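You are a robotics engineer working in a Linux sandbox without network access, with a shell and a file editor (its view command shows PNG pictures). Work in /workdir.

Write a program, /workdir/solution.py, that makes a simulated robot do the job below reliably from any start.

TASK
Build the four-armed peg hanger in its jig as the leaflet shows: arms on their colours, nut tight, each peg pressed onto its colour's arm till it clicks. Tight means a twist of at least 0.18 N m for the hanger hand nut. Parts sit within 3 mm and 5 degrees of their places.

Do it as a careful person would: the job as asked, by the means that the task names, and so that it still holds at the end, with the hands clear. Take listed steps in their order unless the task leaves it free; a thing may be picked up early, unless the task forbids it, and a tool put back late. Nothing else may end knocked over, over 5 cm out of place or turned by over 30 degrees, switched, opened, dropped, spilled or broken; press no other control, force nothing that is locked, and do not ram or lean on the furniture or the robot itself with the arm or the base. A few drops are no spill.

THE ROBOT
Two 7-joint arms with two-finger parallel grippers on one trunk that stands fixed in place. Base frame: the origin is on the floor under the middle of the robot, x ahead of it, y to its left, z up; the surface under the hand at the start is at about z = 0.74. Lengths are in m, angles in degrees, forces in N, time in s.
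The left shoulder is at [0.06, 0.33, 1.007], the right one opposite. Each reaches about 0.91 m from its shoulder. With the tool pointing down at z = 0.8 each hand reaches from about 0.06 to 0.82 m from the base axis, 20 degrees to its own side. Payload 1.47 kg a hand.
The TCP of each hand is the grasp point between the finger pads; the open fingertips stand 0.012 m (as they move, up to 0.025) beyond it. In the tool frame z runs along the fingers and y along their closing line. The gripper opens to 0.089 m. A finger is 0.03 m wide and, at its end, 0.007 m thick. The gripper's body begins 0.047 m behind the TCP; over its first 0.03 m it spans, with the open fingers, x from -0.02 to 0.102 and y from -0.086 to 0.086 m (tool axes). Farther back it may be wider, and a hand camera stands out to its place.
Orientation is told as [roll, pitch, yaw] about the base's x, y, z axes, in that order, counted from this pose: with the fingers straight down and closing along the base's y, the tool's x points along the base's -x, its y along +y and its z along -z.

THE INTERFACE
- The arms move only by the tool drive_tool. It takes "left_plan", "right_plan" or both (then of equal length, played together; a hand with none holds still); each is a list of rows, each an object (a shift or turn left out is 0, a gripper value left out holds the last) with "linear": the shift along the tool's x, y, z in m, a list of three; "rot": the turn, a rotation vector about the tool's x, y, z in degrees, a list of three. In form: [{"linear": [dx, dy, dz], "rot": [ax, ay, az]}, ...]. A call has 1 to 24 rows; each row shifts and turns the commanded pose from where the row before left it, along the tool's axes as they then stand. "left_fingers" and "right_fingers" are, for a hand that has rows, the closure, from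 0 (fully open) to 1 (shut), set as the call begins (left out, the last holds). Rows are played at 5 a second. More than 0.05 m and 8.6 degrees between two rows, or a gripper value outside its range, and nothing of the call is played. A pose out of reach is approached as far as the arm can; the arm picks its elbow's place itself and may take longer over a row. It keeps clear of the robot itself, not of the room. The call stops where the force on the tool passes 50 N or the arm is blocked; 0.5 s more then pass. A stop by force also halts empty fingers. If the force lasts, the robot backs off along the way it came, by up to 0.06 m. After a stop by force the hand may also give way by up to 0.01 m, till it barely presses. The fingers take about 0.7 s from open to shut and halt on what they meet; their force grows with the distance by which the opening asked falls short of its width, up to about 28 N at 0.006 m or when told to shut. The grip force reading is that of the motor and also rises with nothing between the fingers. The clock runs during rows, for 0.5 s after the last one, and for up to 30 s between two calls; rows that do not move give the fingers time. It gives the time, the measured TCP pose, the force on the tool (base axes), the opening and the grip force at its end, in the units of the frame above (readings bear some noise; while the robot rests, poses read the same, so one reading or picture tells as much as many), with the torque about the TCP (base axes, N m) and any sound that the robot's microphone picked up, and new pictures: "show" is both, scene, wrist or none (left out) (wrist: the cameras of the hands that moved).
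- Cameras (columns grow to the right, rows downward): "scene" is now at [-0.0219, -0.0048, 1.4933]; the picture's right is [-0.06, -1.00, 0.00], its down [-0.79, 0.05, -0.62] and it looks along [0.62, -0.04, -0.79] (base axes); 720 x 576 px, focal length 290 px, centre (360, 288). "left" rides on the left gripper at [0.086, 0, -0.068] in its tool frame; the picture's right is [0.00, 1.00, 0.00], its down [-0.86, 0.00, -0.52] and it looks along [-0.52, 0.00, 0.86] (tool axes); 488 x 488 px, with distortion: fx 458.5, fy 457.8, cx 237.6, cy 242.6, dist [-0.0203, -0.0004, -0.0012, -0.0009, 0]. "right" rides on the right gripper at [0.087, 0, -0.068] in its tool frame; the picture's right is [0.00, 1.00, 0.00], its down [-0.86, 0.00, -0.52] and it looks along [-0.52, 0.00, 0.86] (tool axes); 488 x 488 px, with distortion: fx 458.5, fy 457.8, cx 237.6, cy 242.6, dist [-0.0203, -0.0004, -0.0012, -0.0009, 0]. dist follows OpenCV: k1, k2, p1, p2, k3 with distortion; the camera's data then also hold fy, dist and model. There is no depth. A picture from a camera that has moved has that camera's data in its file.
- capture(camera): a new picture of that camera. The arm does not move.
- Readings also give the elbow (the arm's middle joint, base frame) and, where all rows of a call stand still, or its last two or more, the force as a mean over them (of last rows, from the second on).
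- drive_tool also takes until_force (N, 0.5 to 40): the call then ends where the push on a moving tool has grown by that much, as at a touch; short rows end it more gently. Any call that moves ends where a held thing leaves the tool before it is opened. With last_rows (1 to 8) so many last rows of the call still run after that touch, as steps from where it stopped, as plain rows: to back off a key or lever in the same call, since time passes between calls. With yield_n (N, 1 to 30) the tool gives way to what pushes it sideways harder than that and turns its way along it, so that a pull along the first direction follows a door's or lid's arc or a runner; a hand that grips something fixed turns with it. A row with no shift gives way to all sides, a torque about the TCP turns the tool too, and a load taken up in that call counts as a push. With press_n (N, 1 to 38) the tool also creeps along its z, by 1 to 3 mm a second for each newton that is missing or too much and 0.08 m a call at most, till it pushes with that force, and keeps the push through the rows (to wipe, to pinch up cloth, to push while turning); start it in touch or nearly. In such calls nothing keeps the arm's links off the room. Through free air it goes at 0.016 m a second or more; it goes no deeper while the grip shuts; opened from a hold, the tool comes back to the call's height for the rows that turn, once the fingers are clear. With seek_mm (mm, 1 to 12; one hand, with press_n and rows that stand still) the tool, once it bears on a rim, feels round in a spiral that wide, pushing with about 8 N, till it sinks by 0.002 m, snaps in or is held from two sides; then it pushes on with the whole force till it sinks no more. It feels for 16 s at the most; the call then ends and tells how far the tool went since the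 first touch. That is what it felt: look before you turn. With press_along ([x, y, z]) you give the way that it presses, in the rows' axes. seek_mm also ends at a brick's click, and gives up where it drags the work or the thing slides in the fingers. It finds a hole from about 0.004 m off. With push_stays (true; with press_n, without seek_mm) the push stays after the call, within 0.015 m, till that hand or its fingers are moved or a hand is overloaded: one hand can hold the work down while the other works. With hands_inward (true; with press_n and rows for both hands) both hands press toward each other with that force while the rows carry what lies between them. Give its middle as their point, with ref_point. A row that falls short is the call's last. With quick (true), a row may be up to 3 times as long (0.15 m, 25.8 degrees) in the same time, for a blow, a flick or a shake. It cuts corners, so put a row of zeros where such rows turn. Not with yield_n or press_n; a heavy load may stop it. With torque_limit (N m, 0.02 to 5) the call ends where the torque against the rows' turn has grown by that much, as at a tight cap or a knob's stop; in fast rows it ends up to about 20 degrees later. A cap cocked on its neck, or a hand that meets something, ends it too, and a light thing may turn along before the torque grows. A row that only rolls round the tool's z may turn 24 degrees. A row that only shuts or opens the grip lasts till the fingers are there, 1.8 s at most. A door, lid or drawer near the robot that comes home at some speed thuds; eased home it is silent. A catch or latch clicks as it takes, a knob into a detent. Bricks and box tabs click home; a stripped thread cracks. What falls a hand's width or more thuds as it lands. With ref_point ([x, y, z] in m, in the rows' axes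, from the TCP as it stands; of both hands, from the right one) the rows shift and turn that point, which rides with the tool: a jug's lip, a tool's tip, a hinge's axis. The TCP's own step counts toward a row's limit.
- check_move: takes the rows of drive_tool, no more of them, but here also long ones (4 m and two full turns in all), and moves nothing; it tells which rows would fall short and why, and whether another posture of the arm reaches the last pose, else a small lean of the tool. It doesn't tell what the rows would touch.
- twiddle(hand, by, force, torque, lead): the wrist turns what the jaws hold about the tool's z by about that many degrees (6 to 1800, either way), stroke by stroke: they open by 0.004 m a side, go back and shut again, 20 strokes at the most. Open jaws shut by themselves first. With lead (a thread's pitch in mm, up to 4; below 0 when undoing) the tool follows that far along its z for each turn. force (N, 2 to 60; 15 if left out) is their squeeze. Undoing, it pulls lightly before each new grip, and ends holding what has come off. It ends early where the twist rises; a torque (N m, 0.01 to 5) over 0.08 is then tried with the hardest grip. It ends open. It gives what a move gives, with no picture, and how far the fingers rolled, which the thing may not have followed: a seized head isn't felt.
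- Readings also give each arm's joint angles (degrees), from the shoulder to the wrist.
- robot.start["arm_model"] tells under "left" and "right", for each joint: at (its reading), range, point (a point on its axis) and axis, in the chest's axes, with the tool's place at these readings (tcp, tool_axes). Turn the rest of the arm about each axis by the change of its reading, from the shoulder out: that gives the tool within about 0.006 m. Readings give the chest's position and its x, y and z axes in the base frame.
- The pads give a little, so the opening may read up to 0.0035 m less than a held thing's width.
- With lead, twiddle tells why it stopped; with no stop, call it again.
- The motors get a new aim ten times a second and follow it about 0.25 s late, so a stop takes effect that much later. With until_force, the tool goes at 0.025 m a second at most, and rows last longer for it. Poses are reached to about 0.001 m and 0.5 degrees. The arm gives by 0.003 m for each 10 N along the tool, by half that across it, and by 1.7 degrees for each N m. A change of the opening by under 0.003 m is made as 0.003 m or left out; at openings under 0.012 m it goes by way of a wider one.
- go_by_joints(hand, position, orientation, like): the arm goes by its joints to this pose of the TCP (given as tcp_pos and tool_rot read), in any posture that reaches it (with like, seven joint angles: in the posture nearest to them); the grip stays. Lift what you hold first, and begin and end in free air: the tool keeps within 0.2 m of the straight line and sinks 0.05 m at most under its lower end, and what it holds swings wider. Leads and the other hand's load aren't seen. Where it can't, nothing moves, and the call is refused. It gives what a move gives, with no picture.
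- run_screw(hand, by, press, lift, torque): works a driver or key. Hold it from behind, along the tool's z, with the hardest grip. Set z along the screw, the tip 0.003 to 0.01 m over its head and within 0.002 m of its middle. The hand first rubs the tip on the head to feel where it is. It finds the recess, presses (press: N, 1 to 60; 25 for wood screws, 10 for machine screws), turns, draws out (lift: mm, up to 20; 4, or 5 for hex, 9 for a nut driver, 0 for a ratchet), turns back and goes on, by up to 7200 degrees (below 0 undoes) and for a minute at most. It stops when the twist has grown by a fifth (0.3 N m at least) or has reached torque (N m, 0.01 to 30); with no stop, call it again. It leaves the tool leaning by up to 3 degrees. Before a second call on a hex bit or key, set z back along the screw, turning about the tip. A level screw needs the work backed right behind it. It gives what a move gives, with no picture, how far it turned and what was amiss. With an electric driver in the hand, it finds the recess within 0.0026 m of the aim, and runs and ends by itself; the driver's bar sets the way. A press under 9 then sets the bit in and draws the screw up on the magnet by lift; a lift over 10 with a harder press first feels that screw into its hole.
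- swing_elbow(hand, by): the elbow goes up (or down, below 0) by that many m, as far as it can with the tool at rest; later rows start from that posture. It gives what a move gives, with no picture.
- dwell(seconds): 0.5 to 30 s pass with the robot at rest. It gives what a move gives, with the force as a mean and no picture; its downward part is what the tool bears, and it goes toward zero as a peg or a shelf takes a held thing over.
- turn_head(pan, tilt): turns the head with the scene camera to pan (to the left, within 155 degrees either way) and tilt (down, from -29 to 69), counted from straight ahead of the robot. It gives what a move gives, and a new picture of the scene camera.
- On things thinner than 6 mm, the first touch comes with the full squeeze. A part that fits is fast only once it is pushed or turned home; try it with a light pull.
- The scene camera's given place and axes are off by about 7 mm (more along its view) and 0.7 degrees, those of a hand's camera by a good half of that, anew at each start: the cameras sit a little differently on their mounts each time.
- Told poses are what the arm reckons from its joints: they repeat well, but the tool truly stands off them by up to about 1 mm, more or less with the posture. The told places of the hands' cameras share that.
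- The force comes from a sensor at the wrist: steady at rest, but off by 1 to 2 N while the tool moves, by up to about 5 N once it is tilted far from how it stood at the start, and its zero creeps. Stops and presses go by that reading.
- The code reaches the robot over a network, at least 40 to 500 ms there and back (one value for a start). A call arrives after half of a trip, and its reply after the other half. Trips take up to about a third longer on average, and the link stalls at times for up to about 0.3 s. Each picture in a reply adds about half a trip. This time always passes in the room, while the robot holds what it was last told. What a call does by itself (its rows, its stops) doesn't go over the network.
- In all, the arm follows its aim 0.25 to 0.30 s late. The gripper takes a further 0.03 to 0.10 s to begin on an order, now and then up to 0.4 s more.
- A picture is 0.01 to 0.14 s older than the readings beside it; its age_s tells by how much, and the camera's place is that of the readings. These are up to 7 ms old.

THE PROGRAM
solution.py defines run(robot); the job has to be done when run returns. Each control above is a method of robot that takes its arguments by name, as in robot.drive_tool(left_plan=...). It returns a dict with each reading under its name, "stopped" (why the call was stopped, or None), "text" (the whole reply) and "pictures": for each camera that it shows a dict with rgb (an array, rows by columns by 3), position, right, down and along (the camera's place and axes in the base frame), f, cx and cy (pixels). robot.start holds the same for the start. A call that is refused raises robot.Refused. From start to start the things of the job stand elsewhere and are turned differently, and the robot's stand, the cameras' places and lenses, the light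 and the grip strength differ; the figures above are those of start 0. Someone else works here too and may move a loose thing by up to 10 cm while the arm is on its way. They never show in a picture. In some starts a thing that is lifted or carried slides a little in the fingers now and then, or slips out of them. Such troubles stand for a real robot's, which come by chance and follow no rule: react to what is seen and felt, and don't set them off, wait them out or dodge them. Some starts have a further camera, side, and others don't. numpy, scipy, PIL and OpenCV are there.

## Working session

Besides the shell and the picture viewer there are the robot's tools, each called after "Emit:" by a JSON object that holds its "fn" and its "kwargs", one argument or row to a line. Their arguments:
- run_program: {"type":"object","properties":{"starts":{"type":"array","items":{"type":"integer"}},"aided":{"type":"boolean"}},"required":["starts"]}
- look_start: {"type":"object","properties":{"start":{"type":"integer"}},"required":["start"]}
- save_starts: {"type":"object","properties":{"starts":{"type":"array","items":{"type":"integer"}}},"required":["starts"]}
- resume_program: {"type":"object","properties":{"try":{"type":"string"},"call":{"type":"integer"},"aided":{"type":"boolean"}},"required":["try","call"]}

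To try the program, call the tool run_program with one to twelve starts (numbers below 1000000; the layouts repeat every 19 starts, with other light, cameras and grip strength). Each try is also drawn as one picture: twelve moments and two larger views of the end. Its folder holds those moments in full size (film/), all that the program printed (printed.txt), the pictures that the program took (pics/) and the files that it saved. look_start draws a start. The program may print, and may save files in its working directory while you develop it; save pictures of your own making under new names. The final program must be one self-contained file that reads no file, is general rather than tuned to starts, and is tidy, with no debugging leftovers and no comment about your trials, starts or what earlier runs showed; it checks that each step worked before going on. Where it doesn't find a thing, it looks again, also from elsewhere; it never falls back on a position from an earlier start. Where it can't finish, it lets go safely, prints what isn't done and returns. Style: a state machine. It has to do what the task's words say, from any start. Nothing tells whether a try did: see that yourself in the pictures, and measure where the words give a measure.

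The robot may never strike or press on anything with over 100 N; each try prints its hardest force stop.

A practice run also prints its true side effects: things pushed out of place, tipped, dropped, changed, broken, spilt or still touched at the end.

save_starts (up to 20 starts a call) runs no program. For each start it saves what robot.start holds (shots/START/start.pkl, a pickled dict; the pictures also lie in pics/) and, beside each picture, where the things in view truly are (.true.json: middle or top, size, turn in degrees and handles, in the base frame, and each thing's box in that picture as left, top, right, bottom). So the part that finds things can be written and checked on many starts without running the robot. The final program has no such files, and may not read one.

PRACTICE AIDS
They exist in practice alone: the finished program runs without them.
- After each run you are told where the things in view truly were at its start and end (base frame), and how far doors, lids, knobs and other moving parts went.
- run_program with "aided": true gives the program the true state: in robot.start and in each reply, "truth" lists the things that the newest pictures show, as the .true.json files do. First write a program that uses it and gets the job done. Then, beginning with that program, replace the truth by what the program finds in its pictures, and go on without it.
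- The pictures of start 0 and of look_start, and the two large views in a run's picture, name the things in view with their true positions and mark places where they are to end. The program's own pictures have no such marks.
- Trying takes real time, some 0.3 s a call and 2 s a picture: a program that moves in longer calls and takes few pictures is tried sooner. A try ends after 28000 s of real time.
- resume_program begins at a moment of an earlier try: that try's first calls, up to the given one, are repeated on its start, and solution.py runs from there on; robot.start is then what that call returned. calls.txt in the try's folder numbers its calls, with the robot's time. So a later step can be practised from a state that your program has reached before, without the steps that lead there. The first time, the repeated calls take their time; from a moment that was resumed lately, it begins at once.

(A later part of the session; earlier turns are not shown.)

```bash
cd /workdir && cat src/a_geom.py src/b_vision.py
```

```text
"""Build the four-armed peg hanger in its jig.

Both hand cameras are calibrated on the hub's coloured seats. From then on all
poses are 4 x 4 matrices in the jig's frame: the origin is the middle of the
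hub's top, z is up and x points between the yellow and the pink seat. Parts are
found by colour, measured by fitting their outlines, and moved with grasps that
are checked for reach and clearance. A state machine (class Job) takes the
leaflet's steps in order and checks each one before it goes on.
"""
import itertools
from collections import Counter, namedtuple

import cv2
import numpy as np
from scipy import ndimage
from scipy.spatial import ConvexHull
from scipy.spatial.transform import Rotation

MM = 0.001


# ---------------------------------------------------------------- rigid motions

def frame(position=(0, 0, 0), rotation=np.eye(3)):
    pose = np.eye(4)
    pose[:3, :3], pose[:3, 3] = rotation, position
    return pose


def shift(x=0.0, y=0.0, z=0.0):
    return frame((x, y, z))


def turn(axis, degrees):
    return frame(rotation=Rotation.from_euler(axis, degrees, degrees=True).as_matrix())


def nudge(step):
    """The motion for a shift (m) and a rotation vector (rad), six numbers."""
    return frame(step[:3], Rotation.from_rotvec(step[3:6]).as_matrix())


def step_between(first, second):
    """The six numbers that nudge first, in its own axes, to second."""
    change = inverse(first) @ second
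    return np.r_[change[:3, 3], Rotation.from_matrix(change[:3, :3]).as_rotvec()]


def gap(first, second):
    """Distance (m) and angle (degrees) between two poses."""
    step = step_between(first, second)
    return np.linalg.norm(step[:3]), np.degrees(np.linalg.norm(step[3:]))


def inverse(pose):
    return np.linalg.inv(pose)


def apply(pose, points):
    """Points carried by a pose, or by each of a stack of poses."""
    return points @ np.swapaxes(pose[..., :3, :3], -1, -2) + pose[..., None, :3, 3]


def raised(pose, height):
    pose = pose.copy()
    pose[..., 2, 3] += height
    return pose


def unit(vector):
    return vector / (np.linalg.norm(vector, axis=-1, keepdims=True) + 1e-12)


def dot(first, second):
    return (first * second).sum(-1)


def heading(pose):
    return np.degrees(np.arctan2(pose[1, 0], pose[0, 0]))


def level(pose, height):
    """A pose laid flat at a height."""
    return shift(*pose[:2, 3], height) @ turn('z', heading(pose))


def lean(pose):
    """Degrees between a pose's z and the vertical, upward."""
    return np.degrees(np.arccos(np.clip(pose[..., 2, 2], -1, 1)))


def swing(first, second):
    """Rotation vector of the shortest turn from one direction to another."""
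    axis = np.cross(first, second)
    return unit(axis) * np.arctan2(np.linalg.norm(axis), dot(first, second))


def spread(shift_mm, turn_degrees):
    """Standard deviations of the six numbers of a step."""
    return np.r_[np.broadcast_to(shift_mm, 3) * MM, np.radians(np.broadcast_to(turn_degrees, 3))]


DOWN = turn('y', 180)       # the tool with its fingers straight down


# ---------------------------------------------------------------- shapes (mm)

def box(xs, ys, zs):
    return np.array(list(itertools.product(xs, ys, zs))) * MM


def lathe(profile, x=0.0, sides=20):
    """A convex round piece from (radius, height) pairs."""
    angles = np.arange(sides) * 2 * np.pi / sides
    return np.array([(x + r * np.cos(a), r * np.sin(a), z) for r, z in profile for a in angles]) * MM


def slab(outline, half_width):
    """A convex outline in x and z, drawn out along y."""
    return np.array([(x, y, z) for x, z in outline for y in (-half_width, half_width)]) * MM


def surface_points(pieces, spacing):
    """Points all over convex pieces, about spacing apart."""
    points = []
    for piece in pieces:
        for a, b, c in piece[ConvexHull(piece).simplices]:
            count = int(2 * max(map(np.linalg.norm, (a - b, b - c, c - a))) / spacing) + 1
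            i, j = np.triu_indices(count + 1)
            points.append(a + np.outer(i, b - c) / count + np.outer(j, c - a) / count)
    points = np.concatenate(points)
    _, kept = np.unique(np.round(points / spacing), axis=0, return_index=True)
    return np.concatenate([points[kept]] + [piece for piece in pieces if len(piece) <= 12])


class Shape:
    """A kind of part.

    pieces are convex, and so are the fewer blocks that enclose them; ribs may stand off them by roughness. entry
    is how far the part goes down over its pins or stud. postures are the ways to lie that a search tries, with
    the longest side along x; look_alikes are the turns that leave the outline nearly as it is. rims are the
    holes as (x, z, radius, side of z that they face), marks the holes and studs as (x, z, side).
    """

    def __init__(self, name, pieces, blocks=(), height=0, entry=0, postures=(), look_alikes=(), rims=(), marks=(),
                 roughness=0.0):
        self.name, self.pieces, self.blocks, self.marks = name, pieces, blocks, marks
        self.roughness = roughness * MM
        self.rims = [(x * MM, z * MM, radius * MM, side) for x, z, radius, side in rims]
        self.middle, self.entry = np.array([0, 0, height / 2 * MM]), entry * MM
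        self.postures = [turn('zxy', angles) for angles in postures]
        self.look_alikes = [np.eye(4)] + [frame(self.middle) @ turn(axis, 180) @ frame(-self.middle) for axis in look_alikes]
        self.cloud = surface_points(pieces, 4 * MM)
        self.skin = surface_points(pieces, 1.5 * MM)
        self.size = np.linalg.norm(self.cloud - self.middle, axis=1).max()


def mirrored(outline):
    return [slab(outline, 6), slab([(-x, z) for x, z in outline], 6)]


STUDS, HOLES = (-14.5, 25.5, 65.5), (-66.5, -51.5)      # along an arm, from its middle
BAR = box((-74.5, 74.5), (-9, 9), (0, 10))
ARM = Shape('arm', [BAR] + [lathe([(2.5, 10), (2.5, 15), (1.3, 17)], x, 10) for x in STUDS], [BAR], 10, 9.5,
            [(0, roll, 0) for roll in (0, 45, 90, 135)], 'xyz',
            [(x, z, 3.25, side) for x in HOLES for z, side in ((10, 1), (0, -1))],
            [(x, z, side) for x in HOLES for z, side in ((10, 1), (0, -1))] + [(x, 12, 1) for x in STUDS])
PLATE = Shape('clamp plate', [lathe([(44, 0), (44, 4)], sides=48), lathe([(14, 4), (14, 14)])],
              [lathe([(44.5, 0), (44.5, 4)]), lathe([(14.5, 4), (14.5, 14)], sides=12)], 4, 20,
              [(0, 0, 0), (0, 18, 0), (0, -18, 0), (0, 0, 18), (0, 0, -18)], 'x', [(0, 14, 4.5, 1), (0, 0, 4.5, -1)])
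NUT = Shape('nut', [lathe([(15.9, 0), (16.7, 1.5), (16.7, 14.5), (15.9, 16)], sides=24)],
            [lathe([(17.5, 0), (17.5, 16)], sides=12)], 16, 6,
            [(0, 0, 0), (0, 45, 0), (0, -45, 0), (0, 0, 45), (0, 0, -45), (0, 90, 0), (0, 0, 90)], '',
            [(0, 16, 4, 1), (0, 0, 4, -1)], roughness=0.5)
PEG = Shape('peg', [lathe([(6, 0), (6, 8), (2.2, 12)], sides=16), lathe([(2.2, 12), (2.2, 31)], sides=8)]
            + mirrored([(13.3, 12), (10.5, 12), (0.3, 32), (6.2, 31)])
            + mirrored([(0.3, 32), (6.2, 31), (7, 42), (2.8, 42)])
            + mirrored([(2.8, 42), (7, 42), (3.3, 56), (0.2, 56), (0.2, 53)]),
            [slab([(side * x, z) for x, z in ((6, 0), (13.3, 12), (7, 42), (3.3, 56)) for side in (1, -1)], 6)], 56, 7,
            [(yaw, 0, pitch) for pitch in (90, -90) for yaw in (0, 45, 90, 135)])

SEATS = {'yellow': 45, 'blue': 135, 'green': -135, 'pink': -45}     # directions from the hub's middle
PEG_ORDER = ('pink', 'yellow', 'blue', 'green')
ARM_RADIUS = 88.5 * MM              # from the hub's middle to a seated arm's middle
HUB_PLAY = 0.95                     # how many degrees the hub turns either way in the jig
ARM_TOP, PLATE_TOP = 10 * MM, 24 * MM
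BOARD_Z, TABLE_Z = -86 * MM, -100 * MM
BOARD = box((-150, 150), (-380, 380), (-100, -86))
POST_BLOCKS = [apply(turn('z', angle), box((138, 162), (-14, 14), (-86, 0))) for angle in SEATS.values()]
POSTS = Shape('posts', POST_BLOCKS, POST_BLOCKS)
HUB = Shape('hub', [lathe([(45.8, -7), (45.8, 0)], sides=48)], [lathe([(46.3, -7), (46.3, 0)])])
STAND = box((-29, 29), (-40, 40), (-86, -6))
CENTRE = [*HUB.pieces, lathe([(4, 0), (4, 30)], sides=8), STAND]
HUB_PINS = [apply(turn('z', angle), lathe([(2.8, 0), (2.8, 9.5)], x, 8)) for angle in SEATS.values() for x in (22, 37)]
RACK = [shift(x * MM, side * y * MM, BOARD_Z) for x in (-62, -120) for y in (185, 243, 301) for side in (1, -1)]
RACK_PINS = [apply(pose, lathe([(2.5, 0), (2.5, 8)], sides=8)) for pose in RACK]
SEARCH_FROM, SEARCH_TO = (-0.3, -0.56), (0.36, 0.56)
LEAFLET_WIDTH, LEAFLET_HEIGHT, LEAFLET_SLOPE = 0.43, 0.275, 1.8
HUB_ABOVE_FLOOR = 0.74 - TABLE_Z    # roughly; the cameras measure it


def arm_seat(colour):
    return turn('z', SEATS[colour]) @ shift(ARM_RADIUS)


# ---------------------------------------------------------------- pictures

OPPONENT = {'yellow': (0.3, 0.7, -1), 'blue': (-0.8, -0.2, 1), 'green': (-0.5, 1, -0.5), 'pink': (0.6, -1, 0.4),
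            'orange': (1, -0.9, -0.1), 'wood': (1, 0, -1), 'white': (0, 0.2, 0.8), 'dark': (-0.33, -0.34, -0.33)}


class Picture:
    """A hand camera's picture, placed in the jig's frame, with its pixels sorted by colour."""

    def __init__(self, data, hand):
        self.hand, self.opening = hand, hand.opening
        axes = np.array([data['right'], data['down'], data['along']]).T
        self.told = frame(data['position'], Rotation.from_matrix(axes).as_matrix())
        self.told_tool = hand.told()
        self.focal = np.array([data['f'], data.get('fy', data['f'])])
        self.centre = np.array([data['cx'], data['cy']])
        self.distortion = np.array(data.get('dist', np.zeros(5)), float)
        self.raw = data['rgb']
        self.size = np.array(self.raw.shape[1::-1])
        self.develop()

    def develop(self):
        """Balance the white and find the place and the colours, by the hand's present calibration."""
        self.camera = inverse(self.hand.jig) @ self.told @ self.hand.mount
        self.tool = inverse(self.hand.jig) @ self.told @ inverse(self.hand.told_mount)
        self.to_camera = inverse(self.camera)
        self.rgb = cv2.GaussianBlur(self.raw.astype(np.float32), (0, 0), 0.7) * self.hand.white_gain.astype(np.float32)
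        hue, saturation, value = cv2.split(cv2.cvtColor(self.rgb, cv2.COLOR_RGB2HSV))
        chroma = saturation * value
        off_wood = hue - (29.5 + 11.5 * saturation)
        self.masks = {
            'yellow': (off_wood > np.interp(saturation, (0.65, 0.9), (6.5, 4))) & (hue < 68) & (saturation > 0.25) & (chroma > 38),
            'blue': (hue > 185) & (hue < 235) & (saturation > 0.24) & (chroma > 12) & (chroma > 62 - 110 * saturation),
            'green': (hue > 72) & (hue < 155) & (saturation > 0.18) & (chroma > 14),
            'pink': ((hue > 305) | (hue < 8)) & (saturation > 0.2) & (chroma > 16),
            'orange': (off_wood < np.where(saturation > 0.5, -4.5, -11)) & (hue > 10) & (saturation > 0.27) & (chroma > 35),
            'wood': (abs(off_wood) < 6) & (saturation > 0.28) & (chroma > 22)}
        self.paleness = np.where(saturation < 0.2, value, 0)

    def project(self, points, to_camera=None):
        inside = apply(self.to_camera if to_camera is None else to_camera, points)
        depth = np.maximum(inside[..., 2], 5 * MM)
        x, y = np.clip(inside[..., 0] / depth, -2.5, 2.5), np.clip(inside[..., 1] / depth, -2.5, 2.5)
        k1, k2, p1, p2, k3 = self.distortion
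        square = np.minimum(x * x + y * y, 1.0)
        gain = 1 + square * (k1 + square * (k2 + square * k3))
        bent = np.stack([x * gain + 2 * p1 * x * y + p2 * (square + 2 * x * x),
                         y * gain + 2 * p2 * x * y + p1 * (square + 2 * y * y)], -1)
        return bent * self.focal + self.centre

    def rays(self, pixels):
        matrix = np.array([[self.focal[0], 0, self.centre[0]], [0, self.focal[1], self.centre[1]], [0, 0, 1]])
        flat = cv2.undistortPoints(np.reshape(pixels, (-1, 1, 2)).astype(float), matrix, self.distortion)[:, 0]
        return unit(np.c_[flat, np.ones(len(flat))]) @ self.camera[:3, :3].T

    def on_level(self, pixels, height):
        rays = self.rays(pixels)
        return self.camera[:3, 3] + rays * ((height - self.camera[2, 3]) / np.minimum(rays[:, 2], -0.05))[:, None]

    def shows(self, pixels, border=3):
        return ((pixels >= border) & (pixels <= self.size - 1 - border)).all(-1)

    def at(self, image, pixels):
        """An image's values at the nearest pixels."""
        column, row = np.moveaxis(np.clip(np.rint(pixels), 0, self.size - 1).astype(int), -1, 0)
        return image[row, column]

    def edges(self, colour, pixels, normals, reach):
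        """Along each outward normal, how far off the colour's edge lies (pixels), and whether there is one."""
        steps = np.arange(-reach - 4, reach + 4.25, 0.5)
        lines = (pixels[:, None] + normals[:, None] * steps[:, None]).astype(np.float32)
        signal = cv2.remap(self.rgb, lines, None, cv2.INTER_LINEAR) @ np.float32(OPPONENT[colour])
        fall = (signal[:, :-4] - signal[:, 4:])[:, 2:-2]
        places = steps[4:-4]
        if colour in self.masks:
            member = self.at(self.masks[colour], lines).astype(np.float32)
            member = ndimage.uniform_filter1d(member, 4, axis=1)
            evidence, least = member[:, 1:-7] - member[:, 7:-1], 0.45
        else:
            evidence, least = fall / np.maximum(abs(signal).max(1, keepdims=True), 20), 0.12
        evidence = evidence * (abs(places) <= reach + 0.5)
        best = np.argmax(evidence * (1 - 0.3 * abs(places) / reach), 1)
        weight = np.clip(fall, 0, None) * (abs(places - places[best, None]) <= 2)
        weight = np.clip(weight - 0.5 * weight.max(1, keepdims=True), 0, None)
        found = (evidence.max(1) > least) & (weight.max(1) > 2)
        return weight @ places / (weight.sum(1) + 1e-9), found


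Edges = namedtuple('Edges', 'picture points targets normals')      # model points and where they are seen


def misfit(edges, to_camera):
    return dot(edges.picture.project(edges.points, to_camera) - edges.targets, edges.normals)


def solve(errors, start, prior, scale, rounds=3):
    """Robust Gauss-Newton on pixel errors; prior holds the standard deviations of the unknowns about zero."""
    unknowns = start.copy()
    for _ in range(rounds):
        base = errors(unknowns)
        slope = np.stack([errors(unknowns + 1e-5 * axis) - base for axis in np.eye(len(start))], 1) / 1e-5
        weighted = slope.T / (1 + (base / scale) ** 2) ** 2
        unknowns -= np.linalg.solve(weighted @ slope + np.diag(prior ** -2.0), weighted @ base + unknowns / prior ** 2)
    return unknowns


# ---------------------------------------------------------------- the hub and the cameras' calibration

def seat_marks(colour):
    """Points on the edges of a coloured seat, and the outward directions there."""
    across, along = np.linspace(-10, 10, 12), np.linspace(15, 38, 14)
    marks = np.array([(13, y, 0, -1, 0, 0) for y in across]
                     + [(x, 12 * side, 0, 0, side, 0) for x in along for side in (1, -1)], float)
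< truncated lines 319-382 >
...01), (0.05, 0.05, 5))], scale)
        hand.mount, hand.jig = nudge(unknowns[:6]), level(before @ nudge(unknowns[6:]), before[2, 3])
        for picture in pictures:
            picture.develop()
    return np.median(abs(errors(unknowns))) < 0.8


def white_gain(pictures):
    """The gains that make the bare parts of the hub grey."""
    bare = np.concatenate([apply(turn('z', angle), box((28, 32, 36), (-4, 0, 4), [0])) for angle in (0, 90, 180, 270)])
    white = np.concatenate([picture.at(picture.raw, picture.project(bare)) for picture in pictures]) + 1.0
    return np.median(white.mean(1, keepdims=True) / white, 0)


# ---------------------------------------------------------------- measuring a part

Fit = namedtuple('Fit', 'pose support count')       # support: the share of the outline that is seen where it should be


def in_front(pieces, to_camera):
    """Convex pieces, less what lies behind a camera or right beside it."""
    for piece in pieces:
        depth = apply(to_camera, piece)[:, 2] - 30 * MM
        ahead = depth > 0
        if ahead.all():
            yield piece
        elif ahead.any():
            share = depth[ahead, None] / (depth[ahead, None] - depth[~ahead])
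            cuts = piece[ahead, None] + share[..., None] * (piece[~ahead] - piece[ahead, None])
            yield np.concatenate([piece[ahead], *cuts])


def covered(picture, pieces):
    """The pixels that convex pieces take up."""
    mask = np.zeros(picture.raw.shape[:2], np.uint8)
    for piece in in_front(pieces, picture.to_camera):
        cv2.fillConvexPoly(mask, cv2.convexHull(np.rint(picture.project(piece) * 16).astype(np.int32)), 1, shift=4)
    return mask


def outline(picture, shape, pose, spacing=4.0):
    """Points of a shape that lie on its outline in a picture, and the outward normals in the picture."""
    to_camera, points, normals = picture.to_camera @ pose, [np.zeros((0, 3))], [np.zeros((0, 2))]
    for piece in in_front(shape.pieces, to_camera):
        pixels = picture.project(piece, to_camera)
        ring = cv2.convexHull(pixels.astype(np.float32), returnPoints=False)[:, 0]
        sides = pixels[np.roll(ring, -1)] - pixels[ring]
        reached = np.r_[0, np.cumsum(np.linalg.norm(sides, axis=1))]
        stations = np.arange(spacing / 2, reached[-1], max(spacing, reached[-1] / 250))
        side = np.searchsorted(reached, stations) - 1
        share = ((stations - reached[side]) / np.diff(reached)[side])[:, None]
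        points.append(piece[ring[side]] * (1 - share) + piece[np.roll(ring, -1)[side]] * share)
        normals.append(unit(sides[side, ::-1] * (1, -1)))
    points, normals = np.concatenate(points), np.concatenate(normals)
    own = covered(picture, [apply(pose, piece) for piece in shape.pieces])
    pixels = picture.project(points, to_camera)
    outer = (picture.at(own, pixels + 2 * normals) == 0) & (picture.at(own, pixels + 4 * normals) == 0)
    return points[outer], normals[outer]


def rims(picture, shape, pose):
    """Points on the rims of the holes that face the camera, and the normals that lead out of the holes."""
    to_camera, points, normals = picture.to_camera @ pose, [np.zeros((0, 3))], [np.zeros((0, 2))]
    ring = lathe([(1 / MM, 0)], sides=14)
    for x, z, radius, side in shape.rims:
        if side * unit(inverse(to_camera)[:3, 3] - (x, 0, z))[2] > 0.45:
            points.append((x, 0, z) + radius * ring)
            pixels = picture.project(points[-1], to_camera)
            across = unit(np.roll(pixels, 1, 0) - np.roll(pixels, -1, 0))[:, ::-1] * (1, -1)
            normals.append(across * np.sign(dot(across, pixels - pixels.mean(0)))[:, None])
    return np.concatenate(points), np.concatenate(normals)


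def hidden(eye, points, planes, behind):
    """Which lines of sight to points pass through a convex piece before them or, with behind, anywhere."""
    start = (planes[:, :3] @ eye + planes[:, 3])[:, None]
    rate = planes[:, :3] @ (points - eye).T
    crossing = -start / np.where(abs(rate) < 1e-12, 1e-12, rate)
    enters = np.where(rate < 0, crossing, 0).max(0)
    leaves = np.where(rate >= 0, crossing, np.inf).min(0)
    return (enters < leaves) & (behind | (enters < 1 - 3 * MM / np.linalg.norm(points - eye, axis=1)))


def screens(picture, shape, colour, pose, others):
    """What may hide a part or blend with it: the fingers and the other (colour, piece) pairs near the line of sight."""
    eye, found = picture.camera[:3, 3], []
    middle = apply(pose, shape.middle[None])[0] - eye
    fingers = [(None, apply(picture.tool, piece)) for piece in finger_pieces(picture.opening) + knuckle_pieces(picture.opening)]
    for tint, piece in fingers + others:
        centre = piece.mean(0)
        size = np.linalg.norm(piece - centre, axis=1).max()
        widths = np.arcsin(np.minimum(1, [(shape.size + 15 * MM) / np.linalg.norm(middle), size / np.linalg.norm(centre - eye)]))
        if dot(unit(middle), unit(centre - eye)) > np.cos(widths.sum()):
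            planes = np.unique(ConvexHull(piece).equations.round(6), axis=0) - (0, 0, 0, 0.7 * MM)
            found.append((planes, tint == colour))
    return found


def part_edges(picture, shape, colour, pose, blinds, reach):
    """The edges of a part that are found near where they should be, and how many were looked for."""
    found, sought = [], 0
    for signal, (points, normals) in ((colour, outline(picture, shape, pose)), ('dark', rims(picture, shape, pose))):
        placed = apply(pose, points)
        pixels = picture.project(placed)
        usable = picture.shows(pixels, 6)
        for planes, blends in blinds:
            usable &= ~hidden(picture.camera[:3, 3], placed, planes, blends and signal != 'dark')
        points, pixels, normals = points[usable], pixels[usable], normals[usable]
        if len(points) and (signal != 'dark' or reach < 5):
            offsets, good = picture.edges(signal, pixels, normals, reach)
            found.append((points[good], (pixels + normals * offsets[:, None])[good], normals[good]))
            sought += len(points)
    return (Edges(picture, *map(np.concatenate, zip(*found))) if found else None), sought


def measure(shape, colour, guess, doubt, pictures, others, reaches=(10, 6, 3, 2), axes=None):
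    """Fit a part's outline to pictures, from a guess whose errors, in its own or the given axes, are about doubt.

    others are the (colour, piece) pairs that may hide it. The arm's reckoning errs a little with its posture, so
    each of several pictures may see the part a little aside.
    """
    def fitted(unknowns):
        return axes @ nudge(unknowns[:6]) @ place

    def as_seen(unknowns):
        pose = fitted(unknowns)
        return [frame(picture.camera[:3, :2] @ aside) @ pose for picture, aside in zip(pictures, unknowns[6:].reshape(-1, 2))]

    def errors(unknowns):
        return np.concatenate([misfit(edges, edges.picture.to_camera @ pose)
                               for edges, pose in zip(sightings, as_seen(unknowns)) if edges])

    axes = guess if axes is None else axes
    place = inverse(axes) @ guess
    blinds = [screens(picture, shape, colour, guess, others) for picture in pictures]
    prior = np.r_[doubt / 2, np.full(2 * len(pictures), 0.2 * MM if len(pictures) > 1 else 1e-6)]
    best = np.zeros(len(prior))
    slack = max(shape.roughness * picture.focal[0] / gap(picture.camera, guess)[0] for picture in pictures)
    for reach in np.add(reaches, round(slack)):
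        sightings, sought = zip(*(part_edges(picture, shape, colour, pose, blind, reach)
                                  for picture, pose, blind in zip(pictures, as_seen(best), blinds)))
        if not any(edges and len(edges.points) for edges in sightings):
            return Fit(guess, 0.0, 0)
        best = solve(errors, best, prior, reach / 2.5)
    count = int((abs(errors(best)) < 1.2 + slack).sum())
    return Fit(fitted(best), count / sum(sought), count)


def likeness(shape, pose, pictures):
    """How well the holes and studs that a pose lets see stand out from the smooth faces."""
    score = 0.0
    for picture in pictures:
        eye = apply(inverse(pose), picture.camera[None, :3, 3])[0]
        for x, z, side in shape.marks:
            patch = lathe([(radius, z) for radius in (1, 2, 3, 4)], x, 12)
            pixels = picture.project(apply(pose, patch))
            if side * unit(eye - (x * MM, 0, z * MM))[2] > 0.3 and picture.shows(pixels).all():
                brightness = picture.at(picture.rgb, pixels).max(1) + 1
                uneven = brightness - patch @ np.linalg.lstsq(patch + (0, 0, MM), brightness, rcond=None)[0]
                score += np.clip(uneven.std() / brightness.mean() / 0.035 - 1, -1, 1)
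    return score


# ---------------------------------------------------------------- finding a part

def unexplained(picture, colour, others):
    """The pixels of a colour that no known thing accounts for, and the pixels behind which something may hide."""
    fingers = [apply(picture.tool, piece) for piece in finger_pieces(picture.opening) + knuckle_pieces(picture.opening)]
    grow = np.ones((7, 7), np.uint8)
    alike = cv2.dilate(covered(picture, [piece for tint, piece in others if tint in (colour, 'any')]), grow)
    blind = cv2.dilate(covered(picture, fingers + [piece for _, piece in others]), grow)
    mask = white_discs(picture) if colour == 'white' else picture.masks[colour].astype(np.uint8)
    mask = cv2.morphologyEx(mask & ~alike, cv2.MORPH_OPEN, np.ones((3, 3), np.uint8))
    return cv2.morphologyEx(mask, cv2.MORPH_CLOSE, np.ones((5, 5), np.uint8)), blind


def white_discs(picture):
    """Pale patches about the plate's size that stand out from their surroundings at some brightness."""
    discs = np.zeros(picture.paleness.shape, np.uint8)
    for brightness in np.geomspace(60, 205, 14):
        pale = cv2.morphologyEx((picture.paleness > brightness).astype(np.uint8), cv2.MORPH_OPEN, np.ones((3, 3), np.uint8))
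        for contour in cv2.findContours(pale, cv2.RETR_EXTERNAL, cv2.CHAIN_APPROX_SIMPLE)[0]:
            if cv2.contourArea(contour) > 400:
                flat = np.float32(picture.on_level(contour[:, 0], BOARD_Z)[:, :2])
                radius = cv2.minEnclosingCircle(flat)[1]
                if 33 * MM < radius < 62 * MM and cv2.contourArea(flat) > 0.4 * np.pi * radius ** 2:
                    disc = cv2.fillConvexPoly(np.zeros_like(discs), cv2.convexHull(contour), 1)
                    if np.median(picture.paleness[disc > 0]) > 1.2 * brightness:
                        discs |= disc
    return discs


def carve(points, views):
    """For each point, how many views show the colour there; 0 where a view shows something else."""
    votes = np.zeros(len(points), int)
    alive = np.arange(len(points))
    for picture, mask, blind in views:
        pixels = picture.project(points[alive])
        inside = picture.shows(pixels, 0)
        hit = inside & (picture.at(mask, pixels) > 0)
        votes[alive[hit]] += 1
        near = picture.at(cv2.dilate(mask, np.ones((5, 5), np.uint8)) | blind, pixels) > 0
        votes[alive[inside & ~near]] = 0
        alive = alive[near | ~inside]
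    return votes


def clumps(points, votes, spacing):
    """The groups of neighbouring points with votes, the best seen first."""
    points, votes = points[votes > 0], votes[votes > 0]
    if not len(points):
        return []
    cells = np.floor((points - points.min(0)) / (2.5 * spacing)).astype(int)
    grid = np.zeros(cells.max(0) + 1, bool)
    grid[tuple(cells.T)] = True
    labels = ndimage.label(grid, np.ones((3, 3, 3)))[0][tuple(cells.T)]
    weights = np.bincount(labels, votes ** 2)
    return [points[labels == label] for label in np.argsort(-weights) if (labels == label).sum() >= 12]


def guesses(shape, clump):
    """Rough poses in which a part may fill a clump of points."""
    middle = clump.mean(0)
    longest = np.linalg.svd((clump - middle) * (1, 1, 0.5), full_matrices=False)[2][0]
    for along in (unit(longest * (1, 1, 0)), np.eye(3)[2]) if shape is PEG else (longest,):
        across = unit(np.cross((1e-3, 0, 1), along))
        extent = np.percentile((clump - middle) @ along, (0.5, 99.5))
        slack = shape.size - np.ptp(extent) / 2
        for offset in (0, -slack, slack) if shape is ARM and abs(slack) > 6 * MM else (0,):
            place = frame(middle + (extent.mean() + offset) * along, np.c_[along, across, np.cross(along, across)])
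            yield from (place @ posture @ frame(-shape.middle) for posture in shape.postures)


def recognise(shape, colour, clump, pictures, others):
    """The pose of a part that fills a clump of points, out of all the ways in which it may lie."""
    fits = [measure(shape, colour, guess, spread(8, 25), pictures, others, (14, 9, 5, 2)) for guess in guesses(shape, clump)]
    fits.sort(key=lambda fit: -fit.support * fit.count)
    twins = [measure(shape, colour, fit.pose @ flip, spread(4, 10), pictures, others, (5, 3, 2))
             for fit in fits[:2] for flip in shape.look_alikes]
    most = max(fit.count for fit in twins) + 1
    return max(twins, key=lambda fit: fit.support + fit.count / most + 0.04 * likeness(shape, fit.pose, pictures))


def leaflet_points(foot, low, high):
    """Points over a leaflet that leans back from the y axis of foot, between two values of y."""
    x, y = (grid.ravel() for grid in np.meshgrid(np.arange(-2 * MM, 0.3, 1.4 * MM), np.arange(low, high, 1.4 * MM)))
    return apply(foot, np.c_[x, y, TABLE_Z + np.minimum((x + 4 * MM) * LEAFLET_SLOPE, LEAFLET_HEIGHT)])


def find_leaflet(pictures):
    """Points over the leaflet and its stand, from the line where its paper meets the table; or None."""
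    points = []
    for picture in pictures:
        paper = cv2.morphologyEx((picture.paleness > 75).astype(np.uint8), cv2.MORPH_OPEN, np.ones((3, 3), np.uint8))
        border = (cv2.dilate(picture.masks['wood'].astype(np.uint8), np.ones((5, 5), np.uint8)) & paper) > 0
        if border.any():
            points.append(picture.on_level(np.argwhere(border)[:, ::-1], TABLE_Z))
    points = np.concatenate(points + [np.zeros((0, 3))])
    points = points[(points[:, 0] > 0.15) & (points[:, 0] < 0.42) & (abs(points[:, 1]) < 0.4)]
    line = points[:0]
    for angle in np.arange(-25, 25.1, 0.5):
        depth = apply(turn('z', -angle), points)[:, 0]
        counts, steps = np.histogram(depth, np.arange(0.1, 0.5, 2 * MM))
        foot = steps[np.convolve(counts, (1, 1, 1), 'same').argmax()] + MM
        line = max(line, points[abs(depth - foot) < 3 * MM], key=len)
    if len(line) < 300:
        return None
    slope, depth = np.polyfit(line[:, 1], line[:, 0], 1)
    place = shift(depth) @ turn('z', -np.degrees(np.arctan(slope)))
    low, high = np.percentile(apply(inverse(place), line)[:, 1], (0.5, 99.5))
    unseen = max(0.0, LEAFLET_WIDTH - (high - low)) + 10 * MM
    return leaflet_points(place, low - unseen, high + unseen)
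```

```bash
cd /workdir && cat dev/load.py dev/t19.py dev/t45.py dev/ed.py; X=028_start118; grep -n "STATE\|TROUBLE\|DROP\|  way\|go_by_joints" runs/$X/log.txt | sed 's/  */ /g' | cut -c1-150 | awk '!/STATE (insert|verify|press_home|deliver|plan|pick|next_step|examine)/' | head -70
```

```text
import pickle, types, numpy as np, cv2, sys, os
def lib(*names):
    m = types.ModuleType('sol')
    exec(compile(''.join(open(f'/workdir/src/{n}').read() for n in sorted(os.listdir('/workdir/src')) if n.endswith('.py') and (not names or n[0] in names)), 'sol', 'exec'), m.__dict__)
    return m
def load(m, path):
    d = pickle.load(open(path, 'rb'))
    hands = {}
    for n, h in d['hands'].items():
        hands[n] = types.SimpleNamespace(name=n, opening=0.089, **h)
    pics = []
    for p in d['pics']:
        h = hands[p['hand']]; h.opening = p['opening']; h.told = lambda p=p: p['told_tool']
        raw = p['raw'] if getattr(p['raw'], 'ndim', 1) == 3 else cv2.imdecode(p['raw'], 1)
        t = p['told']
        pic = m.Picture(dict(rgb=raw, position=t[:3, 3], right=t[:3, 0], down=t[:3, 1], along=t[:3, 2], f=p['focal'][0], fy=p['focal'][1], cx=p['centre'][0], cy=p['centre'][1], dist=p['distortion']), h)
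        pic.tag = p['tag']; pics.append(pic)
    return hands, pics, d
def mont(ims, cols, out='/workdir/pics/m.png', scale=1.0, labels=None):
    ims = [np.ascontiguousarray(i) for i in ims]
    if scale != 1: ims = [cv2.resize(i, None, fx=scale, fy=scale, interpolation=cv2.INTER_AREA if scale < 1 else cv2.INTER_CUBIC) for i in ims]
    h = max(i.shape[0] for i in ims); w = max(i.shape[1] for i in ims)
    rows = -(-len(ims) // cols); M = np.zeros((rows * h, cols * w, 3), np.uint8)
    for k, i in enumerate(ims):
        i = i.copy()
        cv2.putText(i, str(labels[k] if labels else k), (3, 14), 0, 0.5, (255, 0, 0), 1)
        M[k // cols * h:k // cols * h + i.shape[0], k % cols * w:k % cols * w + i.shape[1]] = i
    cv2.imwrite(out, M[..., ::-1])

np.set_printoptions(suppress=True, linewidth=250, precision=2)
from scipy.spatial.transform import Rotation
def six(p): return np.r_[p[:3, 3] * 1000, Rotation.from_matrix(p[:3, :3]).as_euler('xyz', degrees=True)].round(2)
def world_at(m, d, key):
    w = m.World(); s = pickle.loads(d['snaps'][key]); w.leaflet = d['leaflet']
    for p, v in zip(w.parts, s['parts']): p.__dict__.update(v)
    return w, s
def draw(m, pic, shape, pose, im=None, col=(255, 255, 255), z=1):
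    im = cv2.resize(pic.raw, None, fx=z, fy=z, interpolation=cv2.INTER_CUBIC) if im is None else im
    pts, _ = m.outline(pic, shape, pose, 2.0); r, _ = m.rims(pic, shape, pose)
    for u in pic.project(m.apply(pose, np.r_[pts, r])): cv2.circle(im, tuple(np.rint((u + .5) * z - .5).astype(int).tolist()), 0, col, -1)
    return im
import sys,time; sys.path.insert(0,'dev')
from load import *
m=lib(); MM=1e-3
def hands_at(s):
    out=[]
    for n in ('right','left'):
        H=m.Hand.__new__(m.Hand); H.__dict__.update(s['hands'][n]); H.name=n; H.side=1 if n=='left' else -1; out.append(H)
    return out
def job_at(run,key):
    d=pickle.load(open(f'runs/{run}/dump.pkl','rb')); w,s=world_at(m,d,key); part=w.parts[s['part']]
    job=m.Job.__new__(m.Job); job.hands=hands_at(s); job.world=w; job.part=part
    job.attempts=m.Counter(); job.misses=m.Counter(); job.hindrances=m.Counter()
    if 'places' in s['rest']: job.places=s['rest']['places']
    else: job.places=m.inverse(w.landmark(part).pose)@s['rest']['seats']
    return job
def chain(run,key,fix=None):
    job=job_at(run,key); w,part=job.world,job.part
    if fix is not None: part.pose=fix(part.pose)
    print(run,part,six(part.pose),'leaflet',(w.leaflet[[0,-1]]*1e3).round().tolist())
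    for i in range(5):
        t=time.time()
        print('  options',len(m.pick_options(job.hands,part,w.relief(part))))
        try: job.plan()
        except m.Trouble as e: print('  ',e); return
        g=job.grasp; tool=part.pose@g.pose
        print('  pick',job.hand.name,six(g.pose),g.askew,'tool',six(tool)[:3],'lean',round(180-m.lean(tool)),'spare',round(float(job.hand.posture(tool).spare),3),'cpu',round(time.time()-t,1))
        part.pose=None; relief=w.relief()
        c,seat=m.best_seat(job.hand,part,g,job.seats,relief)
        if c<np.inf: print('  seat',round(c,1)); return
        c,pose=m.best_stopover(job.hand,g,*m.stopovers(job.hands,part,job.seats,relief),relief)
        print('  lay',round(c,1),six(pose),'lean',round(180-m.lean(pose@g.pose)))
        roll=six(pose)[3]; rest=min(m.LAYINGS[part.shape],key=lambda l:abs(l[0]-roll))[1]
        mid=m.apply(pose,part.shape.middle[None])[0]; p=m.shift(*mid[:2],0)@m.turn('z',m.heading(pose))@m.turn('x',rest)@m.frame(-part.shape.middle)
        part.pose=m.raised(p,m.BOARD_Z-m.apply(p,part.shape.cloud)[:,2].min())
if __name__=='__main__':
    chain('015_start45',(188,'plan'))
    chain('015_start48',(208,'plan'))
import sys; sys.path.insert(0,'dev')
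from load import *
m=lib(); ims=[]; lab=[]
for a in sys.argv[1:]:
    run,idx=a.split(':'); d=pickle.load(open(f'runs/{run}/dump.pkl','rb'))
    for i in idx.split(','): ims.append(cv2.imdecode(d['pics'][int(i)]['raw'],1)); lab.append(f'{run[-2:]}:{i}')
mont(ims,min(4,len(ims)),labels=lab,scale=0.8 if len(ims)>3 else 1)
def sub(path, old, new, n=1):
    s=open(path).read(); assert s.count(old)>=1, (path, old[:70]); open(path,'w').write(s.replace(old,new) if n==0 else s.replace(old,new,n))
A,B,C,D,W,F,G=['/workdir/src/'+x for x in 'a_geom.py b_vision.py c_robot.py d_scene.py e_world.py f_plan.py g_job.py'.split()]
DBG='/workdir/dev/debug.py'
1:STATE find_jig #0 None
6:STATE survey #4 None
102: way [ 8. -45. 0.] tool [ -30.03 -74.14 -57.84 156. 0. -109.42] tilt 24 0.09
104:STATE shove #79 green arm
144:DROPS {3: 0.526168521657747, 4: 0.9483628805320636, 9: 0.8240712618970036, 14: 0.30784005651289725}
204:TROUBLE Trouble it does not go down
205:STATE recover #140 blue arm
207:STATE realign #141 blue arm
319:FORCED DROP pink arm [ 62.26 -149.22 48.19 0.19 0.08 -22.54]
323:STATE recover #213 pink arm
327:STATE search #215 pink arm
385:STATE check_arms #252 white clamp plate
426:FORCED DROP white clamp plate [ -5.49 21.66 38.57 0.33 -1.92 -142.09]
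430:STATE recover #282 white clamp plate
434:STATE search #284 white clamp plate
553: #403 t829.3 l go_by_joints osition=[0.37 0.3 1.08] ntation=[ 0. 0. 179.89] like=[ 5.74 0. 0. 110. 0. 84.35 5.62] [0.3701, 0.2985, 1.0789] F [-0.1
572: #422 t877.1 r go_by_joints osition=[ 0.37 -0.26 1.08] ntation=[ 0. -0. -179.95] like=[ 12.73 0. 0. 110. 0. 83.96 12.68] [0.3704, -0.2601, 1.0791]
581:TROUBLE Trouble it is not to be found
582:STATE recover #430 white clamp plate
583:STATE take_stock #430 white clamp plate
623:STATE search #465 white clamp plate
642:STATE check_arms #481 white clamp plate
656:TROUBLE Lost it is off its seat
657:STATE recover #492 yellow arm
660:STATE search #493 yellow arm
715:STATE check_arms #528 white clamp plate
731:TROUBLE Lost it is off its seat
732:STATE recover #540 blue arm
735:STATE search #541 blue arm
776:TROUBLE Trouble it does not go down
777:STATE recover #566 blue arm
798:STATE check_arms #576 white clamp plate
837:STATE set_down #599 white clamp plate
868:TROUBLE Lost it is not where it was
869:STATE recover #620 white clamp plate
872:STATE check_arms #621 white clamp plate
978:STATE tighten #686 orange nut
1123:STATE straighten #777 pink peg
1156:FORCED DROP yellow peg [ 20.2 107.56 16.38 -0.22 -0.07 37.44]
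1160:STATE recover #802 yellow peg
1164:STATE search #804 yellow peg
1293:STATE set_down #886 yellow peg
1295:TROUBLE Trouble a move was refused: it found no way there; nothing moved
1296:STATE recover #887 yellow peg
1299:STATE set_down #887 yellow peg
1301:TROUBLE Trouble a move was refused: it found no way there; nothing moved
1302:STATE recover #888 yellow peg
1305:STATE set_down #888 yellow peg
1307:TROUBLE Trouble a move was refused: it found no way there; nothing moved
1308:STATE recover #889 yellow peg
1311:STATE set_down #889 yellow peg
1313:TROUBLE Trouble a move was refused: it found no way there; nothing moved
1314:STATE recover #890 yellow peg
1317:STATE set_down #890 yellow peg
1319:TROUBLE Trouble a move was refused: it found no way there; nothing moved
1320:STATE recover #891 yellow peg
1323:STATE set_down #891 yellow peg
1325:TROUBLE Trouble a move was refused: it found no way there; nothing moved
1326:STATE recover #892 yellow peg
1329:STATE set_down #892 yellow peg
1331:TROUBLE Trouble a move was refused: it found no way there; nothing moved
1332:STATE recover #893 yellow peg
1335:STATE set_down #893 yellow peg
1337:TROUBLE Trouble a move was refused: it found no way there; nothing moved
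1338:STATE recover #894 yellow peg
1341:STATE set_down #894 yellow peg
1343:TROUBLE Trouble a move was refused: it found no way there; nothing moved
1344:STATE recover #895 yellow peg
1347:STATE set_down #895 yellow peg
1349:TROUBLE Trouble a move was refused: it found no way there; nothing moved
```

```bash
cd /workdir && X=028_start118; sed -n 1270,1300p runs/$X/log.txt | cut -c1-260; tail -12 runs/$X/log.txt | cut -c1-330; cat runs/$X/printed.txt | head -20; ls runs/$X
```

```text
    #874 t1810.0 l 2 fingers=0.76 [0.692, 0.0926, 0.9017]  F [0.5, 0.6, 0.8] T [-0.15, 0.1, 0.03] w 0.0207 0.1 
    #875 t1811.5 l 3  [0.6885, 0.0888, 0.9148]  F [0.9, 0.8, 0.8] T [-0.17, 0.15, 0.03] w 0.0207 0.0 
    #876 t1813.0 l 2  [0.679, 0.0807, 0.9433]  F [0.4, 0.5, 0.2] T [-0.11, 0.06, 0.01] w 0.0207 0.0 
STATE next_step #876 yellow peg
STATE plan #876 yellow peg
  grasp left [ -0.   -24.48  34.54 180.   -50.    90.  ] askew False w 0.026 0.04 cpu 0.4
STATE pick #876 yellow peg
    #877 t1817.9 l 17  [0.5953, 0.173, 0.8154]  F [0.5, -0.3, 1.1] T [0.09, 0.12, 0.0] w 0.0207 0.0 ELBOW [0.2372, 0.5033, 1.1719]
    #878 t1819.4 l 2 fingers=0.55 [0.5955, 0.1732, 0.8155]  F [0.6, -0.6, 1.1] T [0.12, 0.13, 0.01] w 0.0399 0.1 ELBOW [0.2372, 0.5033, 1.1719]
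   pic 231 #879 off [-0.22 -0.47  0.45] J [-55.8, 52.0, 68.4, 135.3, 21.3, -10.0, -85.9]
   measure yellow peg pics [231] sup 0.72 n 66 pose [  20.1   108.26  -85.87   -0.      0.05 -142.07] step [-0.61  0.45  0.01 -0.    0.02  0.64]
    #880 t1821.3 l 2  [0.6066, 0.16, 0.8014]  F [0.6, -0.3, 1.2] T [0.1, 0.14, -0.01] w 0.0399 0.1 ELBOW [0.2559, 0.4948, 1.1591]
    #881 t1822.6 l 2  [0.6064, 0.16, 0.8016]  F [0.7, -0.4, 0.6] T [0.06, 0.11, 0.0] w 0.0399 0.0 ELBOW [0.2559, 0.4948, 1.1591]
    #882 t1824.7 l 6 l_force=5 [0.6165, 0.1464, 0.7875]  F [0.5, -0.3, 0.9] T [0.07, 0.11, 0.0] w 0.0399 0.1 ELBOW [0.2729, 0.485, 1.1461]
    #883 t1826.2 l 2 fingers=1.0 [0.6164, 0.1462, 0.7867]  F [0.9, -0.6, 1.1] T [0.11, 0.15, -0.01] w 0.0255 27.8 ELBOW [0.273, 0.485, 1.1451]
    #884 t1827.7 l 3 l_force=12 [0.6169, 0.146, 0.8011]  F [0.7, -0.3, 0.9] T [0.07, 0.13, -0.02] w 0.0255 27.7 ELBOW [0.267, 0.4821, 1.1569]
    #885 t1829.0 l 2  [0.6158, 0.1459, 0.8206]  F [0.8, -0.5, 0.9] T [0.09, 0.14, -0.01] w 0.0255 28.1 ELBOW [0.257, 0.4789, 1.173]
   pic 232 #886 off [-0.01 -0.54  0.05] J [-48.3, 51.4, 65.8, 130.5, 22.1, -10.5, -82.8]
   measure yellow peg pics [232] sup 0.42 n 34 pose [  19.55  107.75  -52.35    0.06    0.03 -142.17] step [-0.    0.08 -0.02 -0.04  0.07 -0.05]
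   measure yellow peg pics [232] sup 0.56 n 42 pose [  19.21  108.52  -47.36    0.88    0.08 -142.17] step [ 2.96 -0.11 -3.99 -0.    0.89 -0.01]
  grasp left [   0.11  -23.12   29.41 -179.98  -49.23   89.98] askew False w 0.026 0.04 cpu 0.2
STATE deliver #886 yellow peg
  grasp left [   0.11  -23.12   29.41 -179.98  -49.23   89.98] askew False w 0.026 0.04 cpu 0.0
STATE set_down #886 yellow peg
    #887 t1833.7 l 10  [0.3707, 0.2979, 1.0802]  F [0.4, -0.7, 0.7] T [0.09, 0.09, 0.04] w 0.0255 27.3 ELBOW [-0.157, 0.4672, 1.1579]
TROUBLE Trouble a move was refused: it found no way there; nothing moved
STATE recover #887 yellow peg
STATE deliver #887 yellow peg
  grasp left [   0.11  -23.12   29.41 -179.98  -49.23   89.98] askew False w 0.026 0.04 cpu 0.0
STATE set_down #887 yellow peg
    #888 t1835.5 l 1  [0.3718, 0.2992, 1.0803]  F [0.6, -0.9, 0.8] T [0.12, 0.12, 0.03] w 0.0255 27.6 ELBOW [-0.156, 0.467, 1.158]
TROUBLE Trouble a move was refused: it found no way there; nothing moved
STATE give_up #905 yellow peg
    #906 t1870.3 l 1  [0.3708, 0.2988, 1.0787]  F [0.7, -0.4, 1.1] T [0.1, 0.14, -0.01] w 0.0255 28.1 ELBOW [-0.157, 0.4691, 1.1558]
    #907 t1872.3 l 24 l_force=3 [0.3709, 0.301, 1.0782]  F [1.0, -0.4, 1.1] T [0.1, 0.17, -0.03] w 0.0255 27.5 the left forearm leant on something, up to 36 N | stopped in row 1 (left hand): the arm was blocked; the commanded pose is now the measured one | ELBOW [-0.122, 0.554, 1.0779]
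  let go yellow peg [-105.35  344.24  200.19    0.21    1.19  176.21] True
    #908 t1873.8 l 2 fingers=0.61 [0.3709, 0.3006, 1.0778]  F [0.4, -0.6, 0.9] T [0.1, 0.1, 0.04] w 0.0348 0.0 heard: thud, thud, thud, thud | ELBOW [-0.1231, 0.5541, 1.078]
    #909 t1875.1 l 2  [0.3646, 0.3086, 1.0875]  F [1.0, -0.5, 0.9] T [0.09, 0.15, -0.02] w 0.0348 0.1 the left forearm leant on something, up to 9 N | ELBOW [-0.126, 0.5519, 1.073]
    #910 t1877.1 l 2  [0.3604, 0.313, 1.0921]  F [0.6, -0.6, 0.9] T [0.09, 0.11, 0.02] w 0.0348 0.1 the left forearm leant on something, up to 25 N | stopped in row 2 (left hand): the arm was blocked; the commanded pose is now the measured one | ELBOW [-0.1339, 0.5441, 1.0802]
STATE withdraw #910 yellow peg
    #911 t1878.9 l 4  [0.3708, 0.2991, 1.0791]  F [0.6, -0.6, 0.7] T [0.08, 0.1, 0.02] w 0.0348 0.1 ELBOW [-0.127, 0.5461, 1.0899]
    #912 t1883.5 l go_by_joints osition=[0.37 0.3  1.08] ntation=[  0.     0.   179.89] like=[  5.74   0.     0.   110.     0.    84.35   5.62] [0.3708, 0.2987, 1.0793]  F [0.6, 0.4, 0.2] T [-0.09, 0.07, 0.03] w 0.0348 0.1 
    #913 t1886.2 l 9  [0.3702, 0.4392, 1.0784]  F [0.4, 0.4, 0.4] T [-0.11, 0.06, 0.03] w 0.0348 0.0 
blue arm: it does not go down
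forced drop pink arm
pink arm: forced
forced drop white clamp plate
white clamp plate: forced
white clamp plate: it is not to be found
yellow arm: it is off its seat
blue arm: it is off its seat
blue arm: it does not go down
white clamp plate: it is not where it was
forced drop yellow peg
yellow peg: forced
yellow peg: a move was refused: it found no way there; nothing moved
yellow peg: a move was refused: it found no way there; nothing moved
yellow peg: a move was refused: it found no way there; nothing moved
yellow peg: a move was refused: it found no way there; nothing moved
yellow peg: a move was refused: it found no way there; nothing moved
yellow peg: a move was refused: it found no way there; nothing moved
yellow peg: a move was refused: it found no way there; nothing moved
yellow peg: a move was refused: it found no way there; nothing moved
calls.txt
dump.pkl
film
film.png
log.txt
pics
printed.txt
solution.py
```

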